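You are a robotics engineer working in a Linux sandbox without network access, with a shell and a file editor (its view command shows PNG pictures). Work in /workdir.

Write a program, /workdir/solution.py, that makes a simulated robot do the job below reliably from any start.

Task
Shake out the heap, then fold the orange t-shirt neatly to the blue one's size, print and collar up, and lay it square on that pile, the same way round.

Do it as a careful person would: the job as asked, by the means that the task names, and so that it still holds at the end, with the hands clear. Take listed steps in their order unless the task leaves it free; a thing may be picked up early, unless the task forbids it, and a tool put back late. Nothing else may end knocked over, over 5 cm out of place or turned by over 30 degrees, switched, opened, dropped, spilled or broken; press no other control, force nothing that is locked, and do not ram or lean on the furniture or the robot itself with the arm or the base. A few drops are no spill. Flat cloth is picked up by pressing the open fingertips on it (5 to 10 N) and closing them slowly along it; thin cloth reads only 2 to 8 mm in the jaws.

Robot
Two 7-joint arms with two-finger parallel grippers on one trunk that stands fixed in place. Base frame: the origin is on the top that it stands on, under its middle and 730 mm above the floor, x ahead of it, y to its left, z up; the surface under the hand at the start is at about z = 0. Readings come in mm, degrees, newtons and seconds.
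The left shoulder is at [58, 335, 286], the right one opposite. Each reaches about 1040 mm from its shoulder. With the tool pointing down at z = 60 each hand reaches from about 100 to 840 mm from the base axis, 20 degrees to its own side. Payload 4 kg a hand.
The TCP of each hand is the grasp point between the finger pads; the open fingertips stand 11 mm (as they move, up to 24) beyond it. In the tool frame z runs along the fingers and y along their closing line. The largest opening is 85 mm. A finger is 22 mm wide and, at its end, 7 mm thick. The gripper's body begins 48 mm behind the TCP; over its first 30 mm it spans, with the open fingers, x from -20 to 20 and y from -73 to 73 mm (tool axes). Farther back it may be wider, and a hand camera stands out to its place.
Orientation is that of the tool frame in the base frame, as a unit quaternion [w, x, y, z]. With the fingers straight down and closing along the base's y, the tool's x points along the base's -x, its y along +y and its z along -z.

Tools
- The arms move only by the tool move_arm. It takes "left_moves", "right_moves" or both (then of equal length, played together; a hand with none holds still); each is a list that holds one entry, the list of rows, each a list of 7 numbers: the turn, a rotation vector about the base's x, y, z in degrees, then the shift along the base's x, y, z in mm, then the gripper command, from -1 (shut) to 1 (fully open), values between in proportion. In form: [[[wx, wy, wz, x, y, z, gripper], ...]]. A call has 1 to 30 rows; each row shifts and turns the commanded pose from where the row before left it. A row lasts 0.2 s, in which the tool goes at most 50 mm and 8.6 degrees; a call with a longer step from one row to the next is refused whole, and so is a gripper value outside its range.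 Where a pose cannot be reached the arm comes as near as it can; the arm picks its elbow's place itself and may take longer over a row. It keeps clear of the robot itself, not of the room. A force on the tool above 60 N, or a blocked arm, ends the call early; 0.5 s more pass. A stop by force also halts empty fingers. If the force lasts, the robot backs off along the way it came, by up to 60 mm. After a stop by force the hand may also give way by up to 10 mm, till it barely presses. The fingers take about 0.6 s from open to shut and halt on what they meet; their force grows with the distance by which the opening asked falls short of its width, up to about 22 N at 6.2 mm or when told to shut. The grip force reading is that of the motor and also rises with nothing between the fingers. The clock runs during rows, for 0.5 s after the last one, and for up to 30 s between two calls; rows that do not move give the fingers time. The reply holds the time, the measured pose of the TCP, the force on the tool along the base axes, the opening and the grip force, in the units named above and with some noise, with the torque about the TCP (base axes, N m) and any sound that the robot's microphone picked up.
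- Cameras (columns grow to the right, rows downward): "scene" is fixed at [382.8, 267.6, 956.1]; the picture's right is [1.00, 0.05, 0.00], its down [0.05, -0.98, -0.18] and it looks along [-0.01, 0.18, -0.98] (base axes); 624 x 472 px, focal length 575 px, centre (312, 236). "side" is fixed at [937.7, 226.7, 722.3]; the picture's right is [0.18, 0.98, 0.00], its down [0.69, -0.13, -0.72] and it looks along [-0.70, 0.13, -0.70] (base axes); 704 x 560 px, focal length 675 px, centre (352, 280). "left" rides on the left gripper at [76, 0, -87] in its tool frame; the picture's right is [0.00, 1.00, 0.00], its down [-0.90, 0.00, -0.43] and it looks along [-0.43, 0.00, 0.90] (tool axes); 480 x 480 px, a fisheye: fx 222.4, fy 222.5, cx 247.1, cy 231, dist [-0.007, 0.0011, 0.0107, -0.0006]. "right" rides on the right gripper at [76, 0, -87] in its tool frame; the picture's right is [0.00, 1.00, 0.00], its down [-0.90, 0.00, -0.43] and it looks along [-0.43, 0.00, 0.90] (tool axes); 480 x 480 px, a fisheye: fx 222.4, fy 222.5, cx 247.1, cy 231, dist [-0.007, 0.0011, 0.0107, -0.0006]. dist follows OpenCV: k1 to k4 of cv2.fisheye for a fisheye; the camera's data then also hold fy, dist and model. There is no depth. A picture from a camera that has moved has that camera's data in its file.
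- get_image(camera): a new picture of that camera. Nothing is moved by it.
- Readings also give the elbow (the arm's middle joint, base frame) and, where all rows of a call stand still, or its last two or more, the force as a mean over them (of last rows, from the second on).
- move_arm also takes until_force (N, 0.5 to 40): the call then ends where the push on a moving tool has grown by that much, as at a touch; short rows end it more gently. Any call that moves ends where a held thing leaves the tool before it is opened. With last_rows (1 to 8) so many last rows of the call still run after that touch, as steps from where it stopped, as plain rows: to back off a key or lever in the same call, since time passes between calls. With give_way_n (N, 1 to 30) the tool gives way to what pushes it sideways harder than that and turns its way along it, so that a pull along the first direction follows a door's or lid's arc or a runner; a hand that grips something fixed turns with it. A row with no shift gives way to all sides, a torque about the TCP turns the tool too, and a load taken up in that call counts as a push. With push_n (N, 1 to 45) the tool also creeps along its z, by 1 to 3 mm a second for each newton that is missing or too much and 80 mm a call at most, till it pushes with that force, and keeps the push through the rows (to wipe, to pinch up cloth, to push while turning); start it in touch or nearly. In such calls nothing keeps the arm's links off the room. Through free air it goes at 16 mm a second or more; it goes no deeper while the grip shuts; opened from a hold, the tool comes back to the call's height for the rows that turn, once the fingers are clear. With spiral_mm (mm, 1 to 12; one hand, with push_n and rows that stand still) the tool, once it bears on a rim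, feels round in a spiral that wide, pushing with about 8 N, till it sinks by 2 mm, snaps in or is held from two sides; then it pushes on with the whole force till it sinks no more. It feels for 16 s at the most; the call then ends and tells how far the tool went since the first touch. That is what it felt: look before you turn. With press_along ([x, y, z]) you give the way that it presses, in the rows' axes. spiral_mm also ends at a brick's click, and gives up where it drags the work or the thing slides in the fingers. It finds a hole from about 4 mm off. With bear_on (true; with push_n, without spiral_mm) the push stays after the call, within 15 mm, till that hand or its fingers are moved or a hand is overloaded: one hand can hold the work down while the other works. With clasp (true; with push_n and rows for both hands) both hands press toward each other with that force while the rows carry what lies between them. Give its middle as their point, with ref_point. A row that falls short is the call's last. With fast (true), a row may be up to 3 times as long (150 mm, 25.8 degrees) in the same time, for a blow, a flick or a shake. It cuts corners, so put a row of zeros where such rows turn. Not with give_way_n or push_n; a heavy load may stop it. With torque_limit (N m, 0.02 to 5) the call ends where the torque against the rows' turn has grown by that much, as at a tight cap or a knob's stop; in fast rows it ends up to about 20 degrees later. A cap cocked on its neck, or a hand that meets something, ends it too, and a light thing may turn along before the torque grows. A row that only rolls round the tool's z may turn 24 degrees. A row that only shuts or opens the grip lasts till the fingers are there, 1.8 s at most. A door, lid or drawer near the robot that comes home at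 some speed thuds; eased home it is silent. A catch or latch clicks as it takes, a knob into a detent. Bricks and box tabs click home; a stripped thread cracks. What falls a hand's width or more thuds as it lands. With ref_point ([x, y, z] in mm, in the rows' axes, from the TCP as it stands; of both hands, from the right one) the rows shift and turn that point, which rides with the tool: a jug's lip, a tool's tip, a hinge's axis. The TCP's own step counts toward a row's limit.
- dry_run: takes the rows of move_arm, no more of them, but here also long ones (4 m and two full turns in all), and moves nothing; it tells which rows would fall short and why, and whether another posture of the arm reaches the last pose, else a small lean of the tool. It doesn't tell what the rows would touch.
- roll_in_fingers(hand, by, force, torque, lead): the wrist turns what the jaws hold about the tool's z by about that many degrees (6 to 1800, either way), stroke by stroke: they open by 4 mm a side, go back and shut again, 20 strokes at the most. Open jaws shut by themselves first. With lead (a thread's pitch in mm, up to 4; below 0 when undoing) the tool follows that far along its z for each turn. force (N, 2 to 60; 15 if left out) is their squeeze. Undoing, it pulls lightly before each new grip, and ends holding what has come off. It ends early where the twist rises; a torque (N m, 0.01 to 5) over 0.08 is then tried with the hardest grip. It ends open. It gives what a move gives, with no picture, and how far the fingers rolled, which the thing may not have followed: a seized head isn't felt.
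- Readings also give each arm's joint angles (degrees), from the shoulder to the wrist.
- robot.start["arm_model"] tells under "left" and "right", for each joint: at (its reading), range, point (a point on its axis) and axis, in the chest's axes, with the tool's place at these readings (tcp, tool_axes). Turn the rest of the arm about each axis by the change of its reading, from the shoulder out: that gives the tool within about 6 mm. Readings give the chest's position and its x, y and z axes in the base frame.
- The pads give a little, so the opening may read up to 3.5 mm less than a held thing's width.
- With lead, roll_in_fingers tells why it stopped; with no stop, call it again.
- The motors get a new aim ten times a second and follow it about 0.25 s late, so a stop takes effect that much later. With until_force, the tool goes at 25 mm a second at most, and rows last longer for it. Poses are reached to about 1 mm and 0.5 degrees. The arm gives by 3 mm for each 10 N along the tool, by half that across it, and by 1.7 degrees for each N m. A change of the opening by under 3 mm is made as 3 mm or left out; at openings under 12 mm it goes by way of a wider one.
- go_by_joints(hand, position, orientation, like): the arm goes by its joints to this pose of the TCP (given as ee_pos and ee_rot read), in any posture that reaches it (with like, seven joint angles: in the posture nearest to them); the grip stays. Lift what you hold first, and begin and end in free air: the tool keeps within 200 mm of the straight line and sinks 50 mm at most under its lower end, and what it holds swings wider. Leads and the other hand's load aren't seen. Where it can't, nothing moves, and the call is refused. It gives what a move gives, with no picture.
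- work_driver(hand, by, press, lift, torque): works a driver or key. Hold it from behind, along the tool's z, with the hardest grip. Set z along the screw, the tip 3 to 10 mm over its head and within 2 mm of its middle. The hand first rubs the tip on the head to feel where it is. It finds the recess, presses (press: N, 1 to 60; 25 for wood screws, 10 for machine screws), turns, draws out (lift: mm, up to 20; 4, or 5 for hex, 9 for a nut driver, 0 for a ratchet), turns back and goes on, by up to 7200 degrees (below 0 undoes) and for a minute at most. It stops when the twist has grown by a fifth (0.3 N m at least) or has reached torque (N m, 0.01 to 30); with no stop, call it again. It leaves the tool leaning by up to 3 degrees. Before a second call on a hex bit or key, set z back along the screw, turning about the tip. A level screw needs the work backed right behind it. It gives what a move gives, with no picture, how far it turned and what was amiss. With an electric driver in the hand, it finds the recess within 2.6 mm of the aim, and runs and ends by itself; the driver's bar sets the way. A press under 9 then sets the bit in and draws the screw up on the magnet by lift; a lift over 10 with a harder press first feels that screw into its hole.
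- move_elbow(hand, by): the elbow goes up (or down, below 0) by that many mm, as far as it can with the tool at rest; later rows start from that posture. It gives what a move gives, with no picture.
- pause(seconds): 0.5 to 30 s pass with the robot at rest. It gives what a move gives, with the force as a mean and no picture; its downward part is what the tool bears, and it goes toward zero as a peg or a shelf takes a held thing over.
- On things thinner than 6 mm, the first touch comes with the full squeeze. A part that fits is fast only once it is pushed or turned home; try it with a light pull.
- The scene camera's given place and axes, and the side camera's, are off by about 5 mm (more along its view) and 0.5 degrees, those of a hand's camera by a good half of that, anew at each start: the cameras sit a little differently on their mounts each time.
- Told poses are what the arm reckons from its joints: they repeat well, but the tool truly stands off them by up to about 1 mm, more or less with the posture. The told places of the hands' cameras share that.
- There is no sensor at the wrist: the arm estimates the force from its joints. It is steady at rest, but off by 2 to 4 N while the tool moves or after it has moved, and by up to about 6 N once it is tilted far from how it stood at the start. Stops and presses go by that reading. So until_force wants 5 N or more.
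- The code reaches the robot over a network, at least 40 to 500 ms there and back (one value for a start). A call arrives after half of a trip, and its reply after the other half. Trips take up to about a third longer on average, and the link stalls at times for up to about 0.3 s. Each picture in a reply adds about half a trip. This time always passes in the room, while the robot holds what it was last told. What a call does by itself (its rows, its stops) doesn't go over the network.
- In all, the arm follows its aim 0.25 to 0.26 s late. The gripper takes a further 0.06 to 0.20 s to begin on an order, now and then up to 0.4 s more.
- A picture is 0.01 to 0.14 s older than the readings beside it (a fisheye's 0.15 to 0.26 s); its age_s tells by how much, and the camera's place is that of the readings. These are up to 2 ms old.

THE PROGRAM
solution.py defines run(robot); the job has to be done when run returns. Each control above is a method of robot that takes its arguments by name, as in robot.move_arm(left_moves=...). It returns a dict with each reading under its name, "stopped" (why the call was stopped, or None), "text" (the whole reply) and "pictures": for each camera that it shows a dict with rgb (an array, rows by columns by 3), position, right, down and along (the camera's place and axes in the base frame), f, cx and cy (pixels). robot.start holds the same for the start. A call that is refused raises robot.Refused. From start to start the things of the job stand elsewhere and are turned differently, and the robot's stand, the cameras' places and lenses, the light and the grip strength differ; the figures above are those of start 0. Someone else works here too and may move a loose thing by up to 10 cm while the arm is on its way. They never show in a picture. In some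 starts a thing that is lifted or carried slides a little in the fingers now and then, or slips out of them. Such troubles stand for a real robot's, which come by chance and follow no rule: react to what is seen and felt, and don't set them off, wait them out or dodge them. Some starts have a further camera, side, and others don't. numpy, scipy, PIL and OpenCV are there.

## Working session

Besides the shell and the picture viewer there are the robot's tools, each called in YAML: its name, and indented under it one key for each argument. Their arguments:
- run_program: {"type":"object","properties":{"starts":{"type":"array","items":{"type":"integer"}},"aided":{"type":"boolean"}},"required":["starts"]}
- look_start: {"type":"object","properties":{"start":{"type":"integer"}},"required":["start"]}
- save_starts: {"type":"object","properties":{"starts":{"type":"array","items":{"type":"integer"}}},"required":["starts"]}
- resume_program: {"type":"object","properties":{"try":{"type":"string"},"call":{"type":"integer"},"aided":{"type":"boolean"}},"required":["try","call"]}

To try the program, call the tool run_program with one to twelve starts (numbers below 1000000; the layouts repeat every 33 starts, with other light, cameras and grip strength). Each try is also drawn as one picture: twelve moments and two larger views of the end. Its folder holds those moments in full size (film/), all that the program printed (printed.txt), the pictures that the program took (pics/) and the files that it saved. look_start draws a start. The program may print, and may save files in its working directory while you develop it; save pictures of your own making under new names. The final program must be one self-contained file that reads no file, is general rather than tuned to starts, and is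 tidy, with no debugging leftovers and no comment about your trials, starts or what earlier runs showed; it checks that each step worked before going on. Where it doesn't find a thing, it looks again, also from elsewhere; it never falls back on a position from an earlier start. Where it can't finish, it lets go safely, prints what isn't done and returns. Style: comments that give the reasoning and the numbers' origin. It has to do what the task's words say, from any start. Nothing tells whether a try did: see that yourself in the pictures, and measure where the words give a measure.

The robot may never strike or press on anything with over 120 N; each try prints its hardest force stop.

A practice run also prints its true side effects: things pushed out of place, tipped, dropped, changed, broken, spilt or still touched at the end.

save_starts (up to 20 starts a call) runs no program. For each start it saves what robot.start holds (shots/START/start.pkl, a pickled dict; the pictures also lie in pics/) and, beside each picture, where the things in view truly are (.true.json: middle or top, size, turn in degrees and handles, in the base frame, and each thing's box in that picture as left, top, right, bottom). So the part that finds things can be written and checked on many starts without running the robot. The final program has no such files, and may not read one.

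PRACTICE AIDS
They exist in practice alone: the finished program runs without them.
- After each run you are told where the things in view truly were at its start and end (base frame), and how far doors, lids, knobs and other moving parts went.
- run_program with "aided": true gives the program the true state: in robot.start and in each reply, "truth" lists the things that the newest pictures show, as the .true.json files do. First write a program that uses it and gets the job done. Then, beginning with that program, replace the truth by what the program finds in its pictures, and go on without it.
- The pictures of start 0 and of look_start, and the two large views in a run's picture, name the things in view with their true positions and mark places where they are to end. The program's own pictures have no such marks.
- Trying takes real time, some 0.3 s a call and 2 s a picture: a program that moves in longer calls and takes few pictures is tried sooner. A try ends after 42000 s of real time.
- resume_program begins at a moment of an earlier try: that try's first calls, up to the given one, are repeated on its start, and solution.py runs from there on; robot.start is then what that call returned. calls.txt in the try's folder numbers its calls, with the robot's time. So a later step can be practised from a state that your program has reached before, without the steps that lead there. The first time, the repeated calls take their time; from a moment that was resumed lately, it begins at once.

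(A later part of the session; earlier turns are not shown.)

```bash
cd /workdir; cat src/c_arms.py
```

```text
# ---------------------------------------------------------------- a model of the arms

# From robot.start["arm_model"]; the shut fingertips stand 24 mm beyond the TCP.
SHOULDERS = np.array([[60.0, 330.0, 286.0], [60.0, -330.0, 286.0]])
UPPER_ARM, FOREARM, TIP = 421.0, 314.0, 24.3
WRIST_TO_TIP = 309.5 + TIP
# The elbow's range keeps the wrist 243 to 735 mm from the shoulder, and the wrist bends
# by 117 degrees at most; these leave a margin.
NEAREST, FARTHEST, MOST_BEND = 275.0, 712.0, 104.0
# Nearer than this to the upright through the shoulder, the wrist makes the elbow swing round.
OVERHEAD = 60.0

# A pose is 7 numbers: the place of the shut fingertips, the bearing of the tool's x
# (the camera's side), the lean of the fingers from straight down as a vector, the opening.
XY, XYZ, Z, HEADING, LEAN, WIDTH = slice(0, 2), slice(0, 3), 2, 3, slice(4, 6), 6
UPRIGHT = np.zeros(2)


def pose(xy, z, heading, lean=UPRIGHT, width=0.0):
    xy = np.asarray(xy, float)
    parts = xy[..., 0], xy[..., 1], z, heading, lean[..., 0], lean[..., 1], width
    return np.stack(np.broadcast_arrays(*parts), -1)


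def altered(q, z=None, width=None, shift=UPRIGHT):
    return pose(q[..., XY] + shift, q[..., Z] if z is None else z, q[..., HEADING], q[..., LEAN],
                q[..., WIDTH] if width is None else width)


def track(*poses):
    """One hand's poses in a row; leading axes number alternatives."""
    return np.stack(np.broadcast_arrays(*poses), -2)


HOVER, TOUCH, SHUT, CARRY = 0, 1, 2, 3  # the steps that a pinching hand's track begins with

# Open jaws stand this wide: enough to gather a grip of cloth, and slim beside the other hand.
JAWS = 45.0
# An idle hand waits ahead of its own shoulder and outward, higher than the hands start.
PARKED = np.array([pose((400, 490), 360, 25, width=JAWS), pose((400, -490), 360, -25, width=JAWS)])


def orientation(q):
    flat = q.reshape(-1, 7)
    lean = Rotation.from_rotvec(np.c_[right_of(flat[:, LEAN]), np.zeros(len(flat))], degrees=True)
    return lean * Rotation.from_euler("xz", np.c_[np.full(len(flat), 180), flat[:, HEADING]], degrees=True)


def finger_axis(q):
    tilt = np.radians(length(q[..., LEAN]))[..., None]
    return np.concatenate([unit(q[..., LEAN]) * np.sin(tilt), -np.cos(tilt)], -1)


def azimuth(hand, xy):
    return bearing(xy - SHOULDERS[hand, XY])


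def angle_between(a, b):
    return np.degrees(np.arccos(dot(unit(a), unit(b)).clip(-1, 1)))


def raised_elbow(hand, wrist):
    line = wrist - SHOULDERS[hand]
    span = length(line).clip(150, UPPER_ARM + FOREARM - 1)[..., None]
    line = unit(line)
    along = (span ** 2 + UPPER_ARM ** 2 - FOREARM ** 2) / (2 * span)
    up = unit([0, 0, 1] - line * line[..., 2:])
    return SHOULDERS[hand] + along * line + np.sqrt(UPPER_ARM ** 2 - along ** 2) * up


def within_reach(hand, q, line=None):
    """The pose with the fingers leant, along a line if given, just so far that elbow and wrist stay in range."""
    q = q.copy()
    outward = unit(q[..., XY] - SHOULDERS[hand, XY])
    line = outward if line is None else line * np.sign(dot(line, outward))[..., None]
    for _ in range(8):
        fingers = finger_axis(q)
        wrist = q[..., XYZ] - WRIST_TO_TIP * fingers
        span = length(wrist - SHOULDERS[hand])
        bend = angle_between(wrist - raised_elbow(hand, wrist), fingers)
        ahead = dot(wrist[..., XY] - SHOULDERS[hand, XY], outward)
        easing = np.minimum(0.6 * (bend - MOST_BEND), np.degrees((ahead - OVERHEAD) / WRIST_TO_TIP)).clip(0)
        more = np.degrees((span - span.clip(NEAREST, FARTHEST)) / WRIST_TO_TIP) + easing
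        q[..., LEAN] += line * more.clip(-12, 12)[..., None]
    return q


def posture(hand, q):
    """Tool axes, wrist and elbow of an arm that holds its elbow up."""
    axes = orientation(q).as_matrix().reshape(q.shape[:-1] + (3, 3))
    wrist = q[..., XYZ] - WRIST_TO_TIP * axes[..., 2]
    return axes, wrist, raised_elbow(hand, wrist)


# An arm as a chain of balls: four on the upper arm, two on the forearm, then those of the hand as
# (x, y and z from the wrist, share of the opening added to y, radius): its body, two cameras, two fingers.
HAND_BALLS = np.array([(0, 0, 0, 0, 58), (0, 0, 80, 0, 48), (0, 0, 160, 0, 48), (0, 0, 220, 0, 42),
                       (76, 0, 222, 0, 28), (-50, 0, 150, 0, 35)]
                      + [(0, side * y, z, side * share, radius) for side in (1, -1)
                         for y, z, share, radius in ((42, 238, 0.06, 25), (15, 281, 0.5, 19), (1, 322, 0.5, 12))])
BALL_RADII = np.r_[55, 55, 55, 65, 50, 50, HAND_BALLS[:, 4]]
UPPER, LOWER, HAND = slice(0, 3), slice(3, None), slice(7, None)
# The two arms' columns and the camera post between them.
FIXED_BALLS = np.array([[x, y, z, 50] for x, y, _ in SHOULDERS for z in range(30, 300, 64)]
                       + [[0, 0, 30, 48]] + [[0, 0, z, 28] for z in range(90, 900, 60)], float)


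def shortening(width):
    """The fingers swing on links of 57 mm, so open ones end higher than shut ones."""
    return 57 - np.sqrt(57 ** 2 - (width / 2 - 5.5) ** 2)


def balls(hand, axes, wrist, elbow, width):
    shoulder = SHOULDERS[hand]
    arm = np.stack([shoulder + (elbow - shoulder) * k for k in (0.25, 0.5, 0.75, 1)]
                   + [elbow + (wrist - elbow) * k for k in (1 / 3, 2 / 3)], -2)
    share, width = HAND_BALLS[:, 3], width[..., None]
    parts = HAND_BALLS[:, XYZ] + np.stack([0 * share * width, share * width, -2 * np.abs(share) * shortening(width)], -1)
    return np.concatenate([arm, wrist[..., None, :] + parts @ np.swapaxes(axes, -1, -2)], -2).astype(np.float32)


def gap(a, radii_a, b, radii_b):
    b = b.astype(np.float32)
    squared = dot(a, a)[..., :, None] + dot(b, b)[..., None, :] - 2 * a @ np.swapaxes(b, -1, -2)
    return (np.sqrt(np.abs(squared)) - np.add.outer(radii_a, radii_b).astype(np.float32)).min((-1, -2))


def clearance(body, obstacles):
    """The gap between an arm's balls and things given as (map of the distance from it, its height)."""
    return np.min([np.full(body.shape[:-1], 999.0)] + [
        np.hypot(lookup(distance, body[..., XY]).clip(0), (body[..., Z] - top).clip(0)) - BALL_RADII
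        for distance, top in obstacles], (0, -1))


MOST_STRAIN = 12


def strain(plans, obstacles):
    """How awkward plans [..., hand, step, pose] are: under 1 is easy, over MOST_STRAIN is not tried."""
    between = [plans[..., :-1, :] + np.diff(plans, axis=-2) * k for k in (1 / 3, 2 / 3)]
    plans = np.concatenate([plans] + between, -2)
    cost, bodies = 0, []
    for hand in (0, 1):
        asked = plans[..., hand, :, :]
        q = within_reach(hand, asked)
        axes, wrist, elbow = posture(hand, q)
        body = balls(hand, axes, wrist, elbow, q[..., WIDTH])
        span = length(wrist - SHOULDERS[hand])
        bend = angle_between(wrist - elbow, axes[..., 2])
        ahead = dot(wrist[..., XY] - SHOULDERS[hand, XY], toward(azimuth(hand, q[..., XY])))
        hinge = np.cross(axes[..., 2], wrist - elbow)
        roll = q[..., HEADING] - azimuth(hand, q[..., XY])
        roll += wrap(np.degrees(np.arctan2(-dot(hinge, axes[..., 0]), dot(hinge, axes[..., 1]))) - roll)
        # Leant along their closing line, open fingers don't both reach the table.
        pinching = (q[..., Z] < 8) * (q[..., WIDTH] > 40)
        uneven = np.abs(dot(q[..., LEAN] - asked[..., LEAN], axes[..., XY, 1])) * pinching
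        lean = length(q[..., LEAN])
        cost = (cost + excess(span, FARTHEST + 3, 5) + excess(-span, 3 - NEAREST, 8) + excess(OVERHEAD - ahead, -50, 20)
                + excess(bend, MOST_BEND + 1, 3) + excess(-bend, -22, 14)  # a straight wrist is singular
                + excess(np.abs(roll), 145, 8) + excess(np.abs(roll), 60, 300)  # joint 7 ends at 175
                + excess(lean, 0, 35) + excess(lean * pinching, 20, 6) + excess(uneven, 0, 1.5)
                + excess(-gap(body[..., LOWER, :], BALL_RADII[LOWER], FIXED_BALLS[:, XYZ], FIXED_BALLS[:, 3]), -40, 9)
                + excess(-gap(body[..., HAND, :], BALL_RADII[HAND], body[..., UPPER, :], BALL_RADII[UPPER]), -30, 11)
                + excess(-clearance(body, obstacles), -8, 2.3))
        bodies.append(body)
    cost = cost + excess(-gap(bodies[0], BALL_RADII, bodies[1], BALL_RADII), -70, 15)
    return 0.85 * cost.max(-1) + 0.15 * cost.mean(-1)


def both(hand, own, other):
    """Plans from the track of one hand and that of the other."""
    pair = np.broadcast_arrays(own, other)
    return np.stack(pair[::-1] if hand else pair, -3)


def either_way(first, second):
    """Plans with each hand on either track."""
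    return np.stack([both(0, first, second), both(1, first, second)])


def alone(own):
    """Plans with either hand on the track and the other one parked."""
    return np.stack([both(hand, own, PARKED[1 - hand]) for hand in (0, 1)])


def pinching_hands(plans):
    """Which hands of plans [..., hand, step, pose] begin by coming down on the cloth."""
    return plans[..., HOVER, Z] - plans[..., :SHUT, Z].min(-1) > 50


def wrist_choices(plans):
    """Four versions of each plan, and which of them are distinct.

    The jaws work the same half a turn on, so a pinching hand has a choice of its two mildest rolls.
    Where it has to lean, it does so about its closing line, so that both fingers touch down.
    """
    plans, free = plans.copy(), pinching_hands(plans)
    flips = np.zeros((2,) + plans.shape)
    for hand in (0, 1):
        own = plans[..., hand, :, :][free[..., hand]]
        if len(own):
            touch = own[:, TOUCH]
            lean = within_reach(hand, touch, toward(touch[:, HEADING]))[:, LEAN] - touch[:, LEAN]
            lean = unit(lean) * length(lean).clip(0, 45)[:, None]
            own[:, :CARRY, LEAN] += lean[:, None]
            own[:, :CARRY, Z] += corner_drop(lean)[:, None]
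            roll = own[..., HEADING] - azimuth(hand, own[..., XY])
            middle = (roll.max(-1) + roll.min(-1))[:, None] / 2
            own[..., HEADING] += wrap(middle, 180) - middle
            plans[..., hand, :, :][free[..., hand]] = own
            flips[hand][..., hand, :, HEADING][free[..., hand]] = -np.copysign(180, wrap(middle, 180))
    return (np.stack([plans, plans + flips[0], plans + flips[1], plans + flips[0] + flips[1]]),
            np.stack([np.ones_like(free[..., 0]), free[..., 0], free[..., 1], free.all(-1)]))


def corner_drop(lean):
    """How much lower than its middle a leant fingertip's corner is; the tip's flat is 14 mm wide."""
    return 7 * np.radians(length(lean))


# ---------------------------------------------------------------- moving

TRAVEL = 85  # mm a row for empty hands in free air


class Arms:
    """Turns poses into rows and keeps track of what was last commanded."""

    def __init__(self, robot):
        self.robot = robot
        self.reading = robot.start
        self.obstacles = []
        self.aim = np.array([self.measured(hand) for hand in (0, 1)])

    def read(self, hand, name):
        return np.array(self.reading[f"{HANDS[hand]}_{name}"], float)

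    def joint_sense(self, hand):
        """The arms are mirrored: joints 1 and 7 of the left one count clockwise."""
        return 1 if hand else -1

    def measured(self, hand):
        turn = Rotation.from_quat(np.roll(self.read(hand, "ee_rot"), -1))
        axis = turn.apply([0, 0, 1])
        tip = self.read(hand, "ee_pos") + TIP * axis
        lean = unit(axis[XY]) * angle_between(axis, np.array([0, 0, -1.0]))
        upright = Rotation.from_rotvec([*right_of(-lean), 0], degrees=True) * turn
        about = azimuth(hand, tip[XY]) + self.joint_sense(hand) * self.read(hand, "joint angles")[6]
        heading = about + wrap(bearing(upright.apply([1, 0, 0])) - about)
        return pose(tip[XY], tip[Z], heading, lean, min(self.read(hand, "opening"), 85.0))

    def body(self, hand):
        q = self.measured(hand)
        return balls(hand, *posture(hand, q)[:2], self.read(hand, "elbow"), q[WIDTH])

    def approaches(self, goals):
        """Ways from here to goals [..., hand, pose]: straight, and with empty hands swinging apart to turn."""
        here = np.broadcast_to(self.aim, goals.shape)
        halfway = (here + goals) / 2
        apart = pose((goals[..., XY] + PARKED[:, XY]) / 2, PARKED[:, Z], goals[..., HEADING], goals[..., LEAN], goals[..., WIDTH])
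        return np.stack([track(here, via, goals) for via in (halfway, np.where(here[..., [WIDTH]] > 0, apart, halfway))])

    def rated(self, plans, from_here=False):
        """Plans [..., hand, step, pose] with the best rolls of the wrists, and their strain."""
        def rate(some):
            cost = strain(some, self.obstacles)
            fair = cost < 4 * MOST_STRAIN
            if from_here and fair.any():
                cost[fair] = np.maximum(cost[fair], strain(self.approaches(some[fair, :, 0]), self.obstacles).min(0))
            return cost

        choices, distinct = wrist_choices(plans)
        tried = choices[distinct]
        cost = np.full(distinct.shape, np.inf)
        cost[distinct] = np.concatenate([rate(tried[k:k + 100]) for k in range(0, len(tried), 100)])
        return np.take_along_axis(choices, cost.argmin(0)[None, ..., None, None, None], 0)[0], cost.min(0)

    def approach(self, plan):
        """The plan with the easier way to its first step put before it."""
        ways = self.approaches(plan[:, 0])
        return np.concatenate([ways[(strain(ways, self.obstacles) + (0, 1)).argmin()][:, 1:2], plan], 1)

    def easiest(self, plans, extra=0.0):
        """The safe plan with the least strain plus extra cost, and its index."""
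        plans, cost = self.rated(plans, from_here=True)
        # A posture that is awkward already must not keep the arms from leaving it.
        limit = max(MOST_STRAIN, strain(track(self.aim), self.obstacles) + 4)
        if cost.min() > limit:
            raise NoRoom("the arms have no room for the next step")
        best = np.unravel_index(np.where(cost > limit, np.inf, cost + extra).argmin(), cost.shape)
        return plans[best], best

    def holds(self, hand):
        """Empty jaws shut to 0.0 mm; a single layer of the shirt reads over 1 mm."""
        return self.aim[hand, WIDTH] == 0 and self.read(hand, "opening") > 0.6

    def steps(self, start, goal, stride, turn):
        """Poses [step, hand] from start to goal, at most a stride and a turn apart."""
        def at(shares):
            line = start + (goal - start) * shares[:, None, None]
            return np.stack([within_reach(hand, line[:, hand]) for hand in (0, 1)], 1)

        shares = np.linspace(0, 1, 61)
        change = np.diff(at(shares), axis=0)
        swing = np.hypot(change[..., HEADING], length(change[..., LEAN]))
        effort = np.r_[0, np.cumsum(np.maximum(length(change[..., XYZ]) / stride, swing / turn).max(1) + 1e-9)]
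        count = max(1, int(np.ceil(effort[-1] - 1e-3)))
        return at(np.interp(np.linspace(0, effort[-1], count + 1)[1:], effort, shares))

    def follow(self, plan, stride=48, fast=False, **options):
        """Move through plan [hand, step, pose]; stride is in mm a row, one value or one a step."""
        poses = [self.aim]
        goals = np.swapaxes(plan, 0, 1)
        for start, goal, pace in zip([self.aim, *goals], goals, np.broadcast_to(stride, len(goals))):
            poses.extend(self.steps(start, goal, pace, 13 if fast else 7.8))
        for hand, way in enumerate(np.swapaxes(poses, 0, 1)):
            gaps = clearance(balls(hand, *posture(hand, way), way[:, WIDTH]), self.obstacles)
            if gaps.min() < min(gaps[0], 0) - 3:
                raise NoRoom("something stands in the hands' way")
        rows, ends = [], []
        for before, after in zip(poses, poses[1:]):
            turn = (orientation(after) * orientation(before).inv()).as_rotvec(degrees=True)
            shift = (after - before)[:, XYZ] - TIP * (finger_axis(after) - finger_axis(before))
            size = max(length(turn).max() / 8.5, length(shift).max() / 49.5) / (3 if fast else 1)
            parts = int(size) + 1
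            grip = 5 * np.rint(after[:, WIDTH] / 5) / 42.5 - 1  # the jaws don't follow steps under 3 mm
            rows += [np.c_[turn / parts, shift / parts, grip]] * parts
            ends += [before + (after - before) * (k + 1) / parts for k in range(parts)]
        for first in range(0, len(rows), 30):
            part = np.array(rows[first:first + 30])
            self.reading = self.robot.move_arm(left_moves=[part[:, 0].tolist()], right_moves=[part[:, 1].tolist()],
                                               fast=fast, **options)
            self.aim = ends[first + len(part) - 1].copy()
            # A pressed hand gives 3 mm for 10 N, so 20 mm off means that the rows weren't played.
            missed = max(length(self.measured(hand)[XYZ] - self.aim[hand, XYZ]) for hand in (0, 1)) > 20
            if self.reading["stopped"] or missed or "out of reach" in self.reading["text"]:
                for hand in (0, 1):
                    self.aim[hand, :WIDTH] = self.measured(hand)[:WIDTH]
                if self.reading["stopped"] or missed or first + 30 < len(rows):
                    return False
        return True

    def must_follow(self, plan, stride=48, fast=False):
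        if not self.follow(plan, stride, fast):
            raise Setback(f"a move ended early ({self.reading['stopped'] or 'out of reach'})")

    def twisted(self, hand):
        """How far the joints along the upper arm and the forearm have wound up."""
        joints = np.abs(self.read(hand, "joint angles"))
        return max(joints[2], joints[4] - 30)

    def settle(self, hand, q):
        """Rolling the wrist makes the elbow drift sideways; take up a pose the way strain() expects it."""
        q = within_reach(hand, q)
        axes, wrist, elbow = posture(hand, q)
        if max(length(self.read(hand, "elbow") - elbow), length((self.aim[hand] - q)[XYZ]), self.twisted(hand)) < 45:
            return
        ahead = azimuth(hand, wrist[XY])
        upper, sense = elbow - SHOULDERS[hand], self.joint_sense(hand)
        like = [sense * ahead, np.degrees(np.arctan2(upper[XY] @ toward(ahead), upper[Z])), 0,
                angle_between(upper, wrist - elbow), 0, angle_between(wrist - elbow, axes[:, 2]),
                sense * (q[HEADING] - ahead)]
        try:
            self.reading = self.robot.go_by_joints(
                hand=HANDS[hand], position=(q[XYZ] - TIP * axes[:, 2]).tolist(),
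                orientation=np.roll(orientation(q).as_quat()[0], 1).tolist(), like=[float(a) for a in like])
        except self.robot.Refused:
            return
        self.aim[hand, :WIDTH] = self.measured(hand)[:WIDTH]
```

```bash
cd /workdir; cat src/d_scene.py src/e_tracks.py
```

```text
# ---------------------------------------------------------------- knowing the table

# From this height a hand camera takes in the whole flat shirt, at 2 mm a pixel.
EYE_HEIGHT = 490.0
# The middle of what both arms reach, then places round it to look at for what is missing.
MIDDLE = np.array([380.0, 0.0])
ELSEWHERE = np.array([MIDDLE, (400, 400), (450, -350), (650, 0), (200, 0)])
CLOTH_EDGE = 4.0  # the height of the shirt's outline where it lies on the table
# The ironing board's top is 131 mm above the table's; what stands on it begins 115 mm in and is 281 high.
BOARD_TOP, IRON_INSET, IRON_TOP = 131.0, 115.0, 281.0


class Scene:
    """What the hand cameras have shown so far of the table and the pile."""

    def __init__(self, robot, arms):
        self.robot, self.arms = robot, arms
        self.votes, self.pale_votes = np.zeros((2, *MAP_XY.shape[:2]), int)
        self.table = self.blue = np.zeros(MAP_XY.shape[:2], bool)
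        self.edge = self.things = self.lane = self.air = self.pile = None

    def photograph(self, hands):
        bodies = [np.c_[self.arms.body(hand), BALL_RADII + 10] for hand in (0, 1)]
        views = []
        for hand in hands:
            picture = self.robot.get_image(camera=HANDS[hand])["pictures"][HANDS[hand]]
            views.append(View(picture, np.vstack([bodies[1 - hand], bodies[hand][:2], FIXED_BALLS])))
        bare = False
        for view in views:
            wood, seen = view.shows("wood", 0)
            self.votes += 2 * wood.astype(int) - (seen & ~view.shows("orange", 0)[0])
            bare = bare | wood
            pale, seen = view.shows("pale", BOARD_TOP)
            self.pale_votes += 3 * pale.astype(int) - seen
        # The table top is convex, so the hull of its wood also spans what lies on it.
        wood = main_patch(opened(self.votes > 0, 24), length(MAP_XY - MIDDLE) < 400)
        if wood.any():
            self.table = filled(hull(outline(wood)))
        blue = agreed(views, "blue", PILE_TOP - 6, self.table)  # its round edge is widest under the top
        self.blue = opened(self.table & (blue | self.blue & ~bare), 40)
        self.pile = find_folded(views, "blue", PILE_TOP - 6, filled(hull(outline(blue)))) if blue.any() else None
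        if self.pile:
            self.pile.size += 12  # the last 6 mm of that edge are too dark to show their colour
        self.map_obstacles()
        return views

    def map_obstacles(self):
        """The ironing board stands right at that edge of the table beyond which it is pale."""
        board = np.full(MAP_XY.shape[:2], 999.0)
        if self.table.any():
            corners = cv2.approxPolyDP(hull(outline(self.table)).astype(np.float32), 8, True)[:, 0]
            for a, b in zip(corners, np.roll(corners, -1, 0)):
                out = right_of(unit(b - a))
                beyond = filled(np.array([a + 30 * out, b + 30 * out, b + 130 * out, a + 130 * out]))
                if length(b - a) > 300 and self.pale_votes[beyond].sum() > 0:
                    board = np.minimum(board, (a - MAP_XY) @ out)
        # The margins are the maps' error; under the blue shirt the green one sticks out by up to 10 mm.
        self.arms.obstacles = [(board - 6, BOARD_TOP + 10), (board + IRON_INSET - 20, IRON_TOP + 10),
                               (-depth_inside(self.blue) - 8, PILE_TOP - 6)]
        columns = np.min([length(MAP_XY - ball[XY]) - ball[3] for ball in FIXED_BALLS if ball[Z] < 50], 0)
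        self.air = np.minimum(board, columns + 20)
        # Cloth may lap over the table's edge or the pile a little, but never over the robot's columns.
        self.edge, self.things = depth_inside(self.table), np.minimum(3 * (columns - 10), -depth_inside(self.blue))
        # Sliding cloth pushes what it meets, but is stiff enough to stand out over the edge.
        self.lane = np.minimum(self.edge + 60, self.things)

    def look(self, target, hands=(0, 1)):
        """Photograph a place from as nearly above it as the arms allow."""
        offsets = np.vstack([[0, 0], *(radius * toward(np.arange(0, 360, 30)) for radius in (150, 280))])
        lean = -unit(offsets) * np.degrees(np.arctan(length(offsets) / EYE_HEIGHT))[:, None]
        stands, slants = [q[None] for q in self.arms.aim], [np.zeros(1)] * 2
        for hand in hands:
            q = pose(target + offsets, EYE_HEIGHT, azimuth(hand, target + offsets), lean, JAWS)
            q[:, XYZ] += orientation(q).apply([-76, 0, 87 + TIP])  # from the camera to the fingertips
            stands[hand], slants[hand] = q, (length(offsets) / 280) ** 2
        plan, _ = self.arms.easiest(both(0, stands[0][:, None, None], stands[1][None, :, None]), np.add.outer(*slants))
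        self.arms.follow(self.arms.approach(plan), TRAVEL, fast=True)
        for hand in hands:
            if not self.arms.reading["stopped"]:
                self.arms.settle(hand, plan[hand, -1])
        return self.photograph(hands)

    def survey(self):
        """Map the table round the robot; returns roughly where the orange shirt lies."""
        views = self.photograph((0, 1))
        views += self.look(MIDDLE)
        masks = [agreed([view], "orange", CLOTH_EDGE, self.table) for view in views]
        mask = max(masks, key=area)
        return MAP_XY[mask].mean(0) if mask.any() else MIDDLE

    def find_orange(self, near, z):
        """Views that show the whole orange shirt, and its patch."""
        for target in [near, *ELSEWHERE]:
            for _ in range(2):
                views = self.look(target)
                mask = agreed(views, "orange", z, self.table)
                if area(mask) < 80 ** 2:
                    break
                if seen_whole(views, z, mask):
                    return views, mask
                target = MAP_XY[mask].mean(0)
        raise Stuck("the orange t-shirt is nowhere to be seen on the table")

    def find_cloth(self, near):
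        return Cloth(*self.find_orange(near, CLOTH_EDGE), CLOTH_EDGE)

    def find_pile(self):
        for target in [MIDDLE, *ELSEWHERE]:
            self.look(0.8 * MAP_XY[self.blue].mean(0) + 0.2 * target if self.blue.any() else target)
            if self.pile:
                return self.pile
        raise Stuck("the folded blue t-shirt is nowhere to be seen")

    def crowding(self, points, margin=20):
        """A cost for points [..., point, xy] that come close to the table's edge or to a thing on it."""
        lack = np.maximum(margin - lookup(self.edge, points), np.maximum(margin, -10) - lookup(self.things, points))
        return excess(lack, 0, 8).max(-1)

    def room_along(self, shape, routes):
        """The least room round a shape that slides along routes [route, step, (x, y, bearing)]."""
        shares = np.linspace(0, 1, 13)[:, None, None, None]
        stands = (routes[:, :-1] + shares * np.diff(routes, axis=1))[..., None, :]
        return lookup(self.lane, placed(shape, stands[..., XY], toward(stands[..., 2]))).min((0, 2, 3))

    def least_room(self, shape, start):
        """The room that a sliding shape has to keep, unless it has less to begin with."""
        return min(22, lookup(self.lane, placed(shape, start[XY], toward(start[2]))).min() - 5)

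    def routes(self, shape, start, goals, costs):
        """Free routes on which a shape slides from start to one of the goals, each (x, y, bearing), and their costs.

        A route may also end at its corner, since one hand can't always go the whole way.
        """
        least = self.least_room(shape, start)
        best = np.argsort(costs + 1e6 * (self.room_along(shape, track(goals, goals)) <= least))[:12]
        goals, costs = np.tile(goals[best], (2, 1)), np.tile(costs[best], 2)
        goals[:, 2] = start[2] + (goals[:, 2] - start[2]) % 360 - np.repeat((0, 360), len(best))
        detours = np.vstack([[0, 0], *(radius * toward(np.arange(0, 360, 45)) for radius in (60, 130, 220))])
        corners = np.array([start + (goals - start) * (along, along, turned) + [*detour, 0]
                            for detour, along, turned in itertools.product(detours, (0, 0.5), (0, 0.5, 1))])
        routes = track(start, corners, goals).reshape(-1, 3, 3)
        legs = length(np.diff(routes, axis=1) / (100, 100, 30))
        room = self.room_along(shape, routes)
        costs = np.tile(costs, len(corners)) + legs.sum(1) + excess(50 - room, 0, 10)
        free = np.flatnonzero(room > least)
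        if not len(free):
            raise NoRoom("there is no free way to slide the shirt")
        best = free[costs[free].argsort()[:300]]
        return np.concatenate([routes[best], routes[best][:, [0, 1, 1]]]), np.r_[costs[best], costs[best] + 8 + legs[best, 1]]

    def snagging(self, left, right):
        """A cost for cloth that hangs between points [..., step, xy] and comes near the board or a column."""
        points = left[..., None, :] + (right - left)[..., None, :] * np.linspace(0, 1, 9)[:, None]
        return excess(25 - lookup(self.air, points), 0, 12).max((-1, -2))

    def sites(self, shape, count, margin=20):
        """The roomiest places for a shape near the arms' middle, as origins and axes."""
        grid = MIDDLE + np.array(list(itertools.product(range(-240, 241, 15), range(-360, 361, 15))))
        found = []
        for axis in toward(np.arange(0, 360, 15)):
            origins = grid - placed(np.mean(shape, 0), 0, axis)
            cost = self.crowding(placed(shape, origins[:, None], axis), margin) + (length(grid - MIDDLE) / 200) ** 2
            for _ in range(count):
                best = cost.argmin()
                found.append([*origins[best], *axis, cost[best]])
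                cost[length(grid - grid[best]) < 40] = np.inf
        found = np.array(found)
        found = found[found[:, 4] <= max(found[:, 4].min() + 30, np.sort(found[:, 4])[len(found) // 4])]
        return found[:, :2], found[:, 2:4]

    def good_sites(self, shape, margin, cost_at, origins, axes):
        """Origins and axes for a shape round those where cost_at(origins, axes) is least, and how crowded they are.

        Room is scarce, so the best of a coarse set of sites are shifted and turned a little, again and again.
        """
        nudges = np.array([(0, 0, 0), *np.eye(3), *-np.eye(3), *itertools.product((-0.7, 0.7), repeat=3)])
        for step in (36, 20, 10, None):
            crowding = self.crowding(placed(shape, origins[:, None], axes[:, None]), margin)
            if step is None:
                return origins, axes, crowding
            cost, best = cost_at(origins, axes) + crowding, []
            for _ in range(6):  # the best, but not all alike
                best.append(cost.argmin())
                cost[length(origins - origins[best[-1]]) + 3 * angle_between(axes, axes[best[-1]]) < 2 * step] = np.inf
            origins = (origins[best, None] + step * nudges[:, XY]).reshape(-1, 2)
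            axes = toward((bearing(axes[best, None]) + step / 4 * nudges[:, 2]).ravel())

    def best_site(self, shape, margin, plans_at):
        """The best plan that lays out a shape, and its axis; plans_at gives plans [choice, site] and extra costs."""
        def cost_at(origins, axes):
            plans, extra = plans_at(origins, axes)
            cost = self.arms.rated(plans)[1]
            return (cost + extra + 100 * excess(cost, MOST_STRAIN - 2, 1)).min(0)

        origins, axes, crowding = self.good_sites(shape, margin, cost_at, *self.sites(shape, 8, margin))
        plans, extra = plans_at(origins, axes)
        plan, (_, site) = self.arms.easiest(plans, extra + crowding)
        return plan, axes[site]


# ---------------------------------------------------------------- the hands' tracks

# A pinch sets one finger this far inside the cloth's edge and the other just outside it.
BITE = 34.0
LAYER = 1.3  # one layer of the cloth under a fingertip
GIVE = 0.3  # the arm yields this many mm for each N along the tool
PRESS = 7.0
TOE = 1.5


def pinch_poses(edge, inward, layers=2, bite=BITE, splay=UPRIGHT, ground=0.0):
    """Above an edge, on it, and shut on it.

    The hand moves inward as the jaws close, so the inner finger stands still and
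    the outer one gathers the edge: the rest of the cloth stays where it lies.
    """
    width = 5 * round(bite / 5) + 10
    z = ground + layers * LAYER - PRESS * GIVE + corner_drop(splay)
    # Lean so that the outer finger, which has no cloth under it, comes near the table too.
    step = max(layers * LAYER - TOE, 0)
    lean = splay + inward * np.degrees(step / width)
    heading = bearing(inward) + 90
    middle = edge + inward * (bite - width / 2)
    return [pose(middle, ground + 120, heading, lean, width), pose(middle, z - step / 2 - shortening(width), heading, lean, width),
            pose(middle + inward * (width / 2 - 2), z - step / 2 + 0.3, heading, lean)]


# A tip can be pinched from somewhat aside too, where the arm has no room for more.
SKEWS = np.array([0, -30, 30, -60, 60, -90, 90])
SKEW_COSTS = np.abs(SKEWS / 25)


def tip_tracks(tips, outward):
    return np.array([track(*pinch_poses(tips - outward * abs(skew) / 5, -toward(bearing(outward) + skew), 3)) for skew in SKEWS])


def lay_poses(grip, heading, end, way, hang, wipe):
    """From a grip up till the cloth hangs free, then down a slope that trails it out behind the hand.

    The slope is flatter than 45 degrees, so the cloth is dragged a little, which
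    turns its lowest edge backward and pulls it straight.
    """
    return [altered(grip, z=min(0.75 * hang, 330)),
            pose(end - way * hang, min(hang + 110, 540), heading),
            pose(end - way * (hang + DRAG), hang + 20, heading),
            pose(end - way * 70, 75, heading),
            *release_poses(end, way, 20, heading, wipe=wipe)]


DRAG = 60
LIFTED, HANGING, TOUCHDOWN, LAID = CARRY, CARRY + 1, CARRY + 2, CARRY + 4
WIPE = 40


def release_poses(end, way, z, heading, lean=UPRIGHT, width=35, wipe=WIPE):
    """Down, open while going on, and away.

    Going on, the rear finger wipes the pinched edge over, so that it falls flat.
    """
    return [pose(end, z, heading, lean), pose(end + way * 10, z - 3, heading, lean, width),
            pose(end + way * wipe, z - 6, heading, lean, width), pose(end + way * 1.3 * wipe, z + 90, heading, lean, JAWS)]


def pair_plans(grips, ends, ways, lines, span, hang, wipe=WIPE):
    """Plans that take cloth with both hands and lay it along ways, the left hand at +line, the right at -line."""
    before = wrap(bearing(grips[0, SHUT, XY] - grips[1, SHUT, XY]) - 90)
    turn = wrap(bearing(lines) - 90) - before  # the way round in which the arms don't cross
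    return np.stack([track(*grip, *lay_poses(grip[SHUT], grip[SHUT, HEADING] + turn, ends + side * lines * span / 2,
                                             ways, hang, wipe)) for grip, side in zip(grips, (1, -1))], -3)


CORNER_INSET = 15.0  # half a finger's width and the cameras' error
# A hem corner can be pinched along the shirt, aslant or from the side: the direction in degrees
# toward the other corner, and where the jaws shut, as (toward the other corner, into the shirt).
HEM_SKEWS = np.array([0, 45, 90, -45])
HEM_GRIPS = np.array([(CORNER_INSET, BITE), (26, 26), (BITE, CORNER_INSET), (18, 26)])


def hem_tracks(corner, other, inward):
    frame = np.array([unit(other - corner), inward])
    ways = np.tensordot(toward(90 - HEM_SKEWS), frame, 1)
    return track(*pinch_poses(corner + np.tensordot(HEM_GRIPS, frame, 1) - BITE * ways, ways))


KEY_STEPS = [HOVER, TOUCH, SHUT, -2, -1]  # enough of a fold to judge it by
ROUNDING = 10.0  # cloth that a fold's round bend takes up beyond a sharp crease


def fold_track(edge, inward, travel, layers, z, bite=BITE, splay=UPRIGHT, wipe=WIPE):
    """Take an edge and lay it down 'travel' farther in, on an arc too flat to drag the rest along."""
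    grip = pinch_poses(edge, inward, layers, bite, splay)
    heading = grip[SHUT][..., HEADING]
    reach = max(travel / 2 - bite, 5)
    arc = [pose(edge + inward * (travel / 2 - reach * np.cos(a)), z * a / np.pi + (0.55 * reach + 20) * np.sin(a),
                heading, splay) for a in np.radians([45, 90, 135])]
    return track(*grip, *arc, *release_poses(edge + inward * (travel / 2 + reach), inward, z, heading, splay, wipe=wipe))


def flap_track(origin, axis, side, half_width, point, home):
    """Fold a point (out, along) of a side's edge to the mirror image of its home, where it first lay.

    The hem end is made narrower, so that the collar end covers it after the last fold.
    """
    at_hem = point[1] < ARMPIT[1] / 2
    crease = half_width - (10 if at_hem else 4)
    move = np.subtract((2 * crease + ROUNDING - home[0], home[1]), point)
    return fold_track(placed(np.multiply(point, (side, 1)), origin, axis), placed(unit(move) * (side, 1), 0, axis),
                      length(move), 2, 22 if at_hem else 28)


# The collar's ends stand out, so the shoulders beside them are taken with a deeper bite.
SHOULDER_BITE = 45.0
# Hands that work side by side lean apart by this much, and may both lean one way besides.
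SPLAY = 14.0
COMMON_LEANS = (0, -SPLAY, SPLAY)


def cross_fold_plans(ends, half_widths, packet_length):
    """Both hands fold the strip's collar end over its hem end, or else the hem end over the collar end.

    They take it where the sides lie on it.
    """
    strip = np.mean(length(ends[1] - ends[0]))
    # The collar's tips end the strip, 8 mm beyond the shoulders. The hem's loose layers need a closer wipe.
    folds = ((8, SHOULDER_BITE, 2 * (packet_length + 3), 36, WIPE),
             (0, BITE, 2 * (strip - packet_length - 4), 27, WIPE + 15))
    plans = []
    for end, other, half_width, (inset, bite, travel, z, wipe) in zip(ends, ends[::-1], half_widths, folds):
        inward = unit(other - end)
        for lean in COMMON_LEANS:
            plans += list(either_way(*(fold_track(placed((side * (half_width - 20), inset), end, inward), inward, travel, 4, z,
                                                  bite, right_of(inward) * (lean - side * SPLAY), wipe) for side in (1, -1))))
    return np.array(plans)


# Which of those plans leave the print underneath, so that the packet has to be turned over.
HEM_OVER = np.repeat((False, True), 2 * len(COMMON_LEANS))
HEM_OVER_COST = 4.0

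PACKET_LAYERS = 8
# The packet is held this far from its fold, which is 30 mm inside the edge of its shorter hem half.
HOLD = 147.0
# Where the two hands are, from the pile's far edge, when the hanging packet starts down. Beyond the edge
# is best, for then the packet is drawn straight; but one hand may not reach that far.
TOUCHDOWNS = np.array([(-45, -45), (-45, -20), (-35, 0), (-25, 20), (-10, 35), (5, 50), (20, 65)])
TOUCHDOWNS = np.vstack([TOUCHDOWNS, TOUCHDOWNS[1:, ::-1]])
# The hands' lean aside at the packet and at the pile, and forward where the pile lies close to an arm's column.
STACK_LEANS = np.array(list(itertools.product(COMMON_LEANS, COMMON_LEANS, (0, 30))))
LAY_BACK, LAY_LOW, LAY_WIPE = 25.0, 22.0, 65.0


def stack_plans(centres, axes, size, print_up, pile, touchdown):
    """Both hands lift the packet by its open end and lay it on the pile, fold first.

    Shoulders and hem are held together, so no fold can open. Either face may come up, as the packet hangs free.
    """
    half_span, bite = min(size[0], pile.size[0]) / 2 - 23, np.clip(size[1] - 10 - HOLD, 50, 75)
    lines, across = right_of(axes) * (1 if print_up else -1), right_of(pile.axis)  # toward the left hand
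    before = wrap(bearing(lines) - 90) + 90
    turn = wrap(bearing(across) - 90) + 90 - before  # the way round in which the arms don't cross
    folds, goal = centres - axes * size[1] / 2, pile.centre - pile.axis * size[1] / 2
    hang = PILE_TOP + HOLD + 12  # the round fold stretches as it hangs
    narrowed = np.sqrt(half_span ** 2 - np.ptp(touchdown) ** 2 / 4)

    def hand_track(hand, first_lean, last_lean, forward):
        side, start = (1, -1)[hand], touchdown[hand]
        grip = pinch_poses(folds + axes * (HOLD + bite) + side * half_span * lines, -axes, PACKET_LAYERS, bite,
                           lines * (first_lean - side * SPLAY))
        carried = []
        for share in np.linspace(0, 1, 4):
            line, heading = toward(before + share * turn), grip[SHUT][..., HEADING] + share * turn
            middle = (1 - share) * (folds + 50 * axes) + share * (goal + (touchdown.mean() + 90) * pile.axis)
            lean = line * ((1 - share) * first_lean + share * last_lean - side * SPLAY) + share * (forward - LAY_BACK) * pile.axis
            carried.append(pose(middle + side * half_span * line, hang + 30, heading, lean))
        slope = [(narrowed, start, hang + 20), (narrowed, max(start + 5, 10), hang - 26), (half_span, HOLD - 25, PILE_TOP + LAY_LOW + 16)]
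        carried += [pose(placed((side * s, t), goal, pile.axis), z, heading, lean) for s, t, z in slope]
        end = within_reach(hand, pose(placed((side * half_span, HOLD), goal, pile.axis), PILE_TOP + LAY_LOW, heading,
                                      lean + LAY_BACK * pile.axis))
        # In a leant hand one of the opening fingers sinks; the front one may, once it is past the pile.
        sinks = 35 / 2 * finger_axis(end)[..., XY] @ pile.axis
        wipe = (30 if forward else LAY_WIPE) * pile.axis
        return track(*grip, *carried, end, altered(end, end[..., Z] - 3 + np.abs(sinks), 35, 10 * pile.axis),
                     altered(end, end[..., Z] - 6 + np.maximum(sinks, 0), 35, wipe),
                     altered(end, end[..., Z] + 50, JAWS, wipe))

    return np.array([both(0, hand_track(0, *leans), hand_track(1, *leans)) for leans in STACK_LEANS])


def slide_track(routes, layers, at=(0, 0)):
    """Press with wide open jaws on a point of the cloth and slide that along routes [..., step, (x, y, bearing)]."""
    steps = pose(placed(at, routes[..., XY], toward(routes[..., 2])), layers * LAYER - PRESS * GIVE - shortening(85),
                 routes[..., 2], width=85)
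    first, last = steps[..., :1, :], steps[..., -1:, :]
    return np.concatenate([altered(first, z=120), first, steps, altered(last, z=120)], -2)


def moved_plans(plans, start, goals):
    """Plans [goal, ...] for cloth that has been slid from start to goals, each (x, y, bearing)."""
    goals = goals.reshape((-1,) + (1,) * (plans.ndim - 1) + (3,))
    old, new = toward(start[2]), toward(goals[..., 2])
    moved = pose(placed(local(plans[..., XY], start[XY], old), goals[..., XY], new), plans[..., Z],
                 plans[..., HEADING] + goals[..., 2] - start[2], placed(local(plans[..., LEAN], 0, old), 0, new),
                 plans[..., WIDTH])
    return np.where(pinching_hands(plans)[..., None, None], moved, plans)
```

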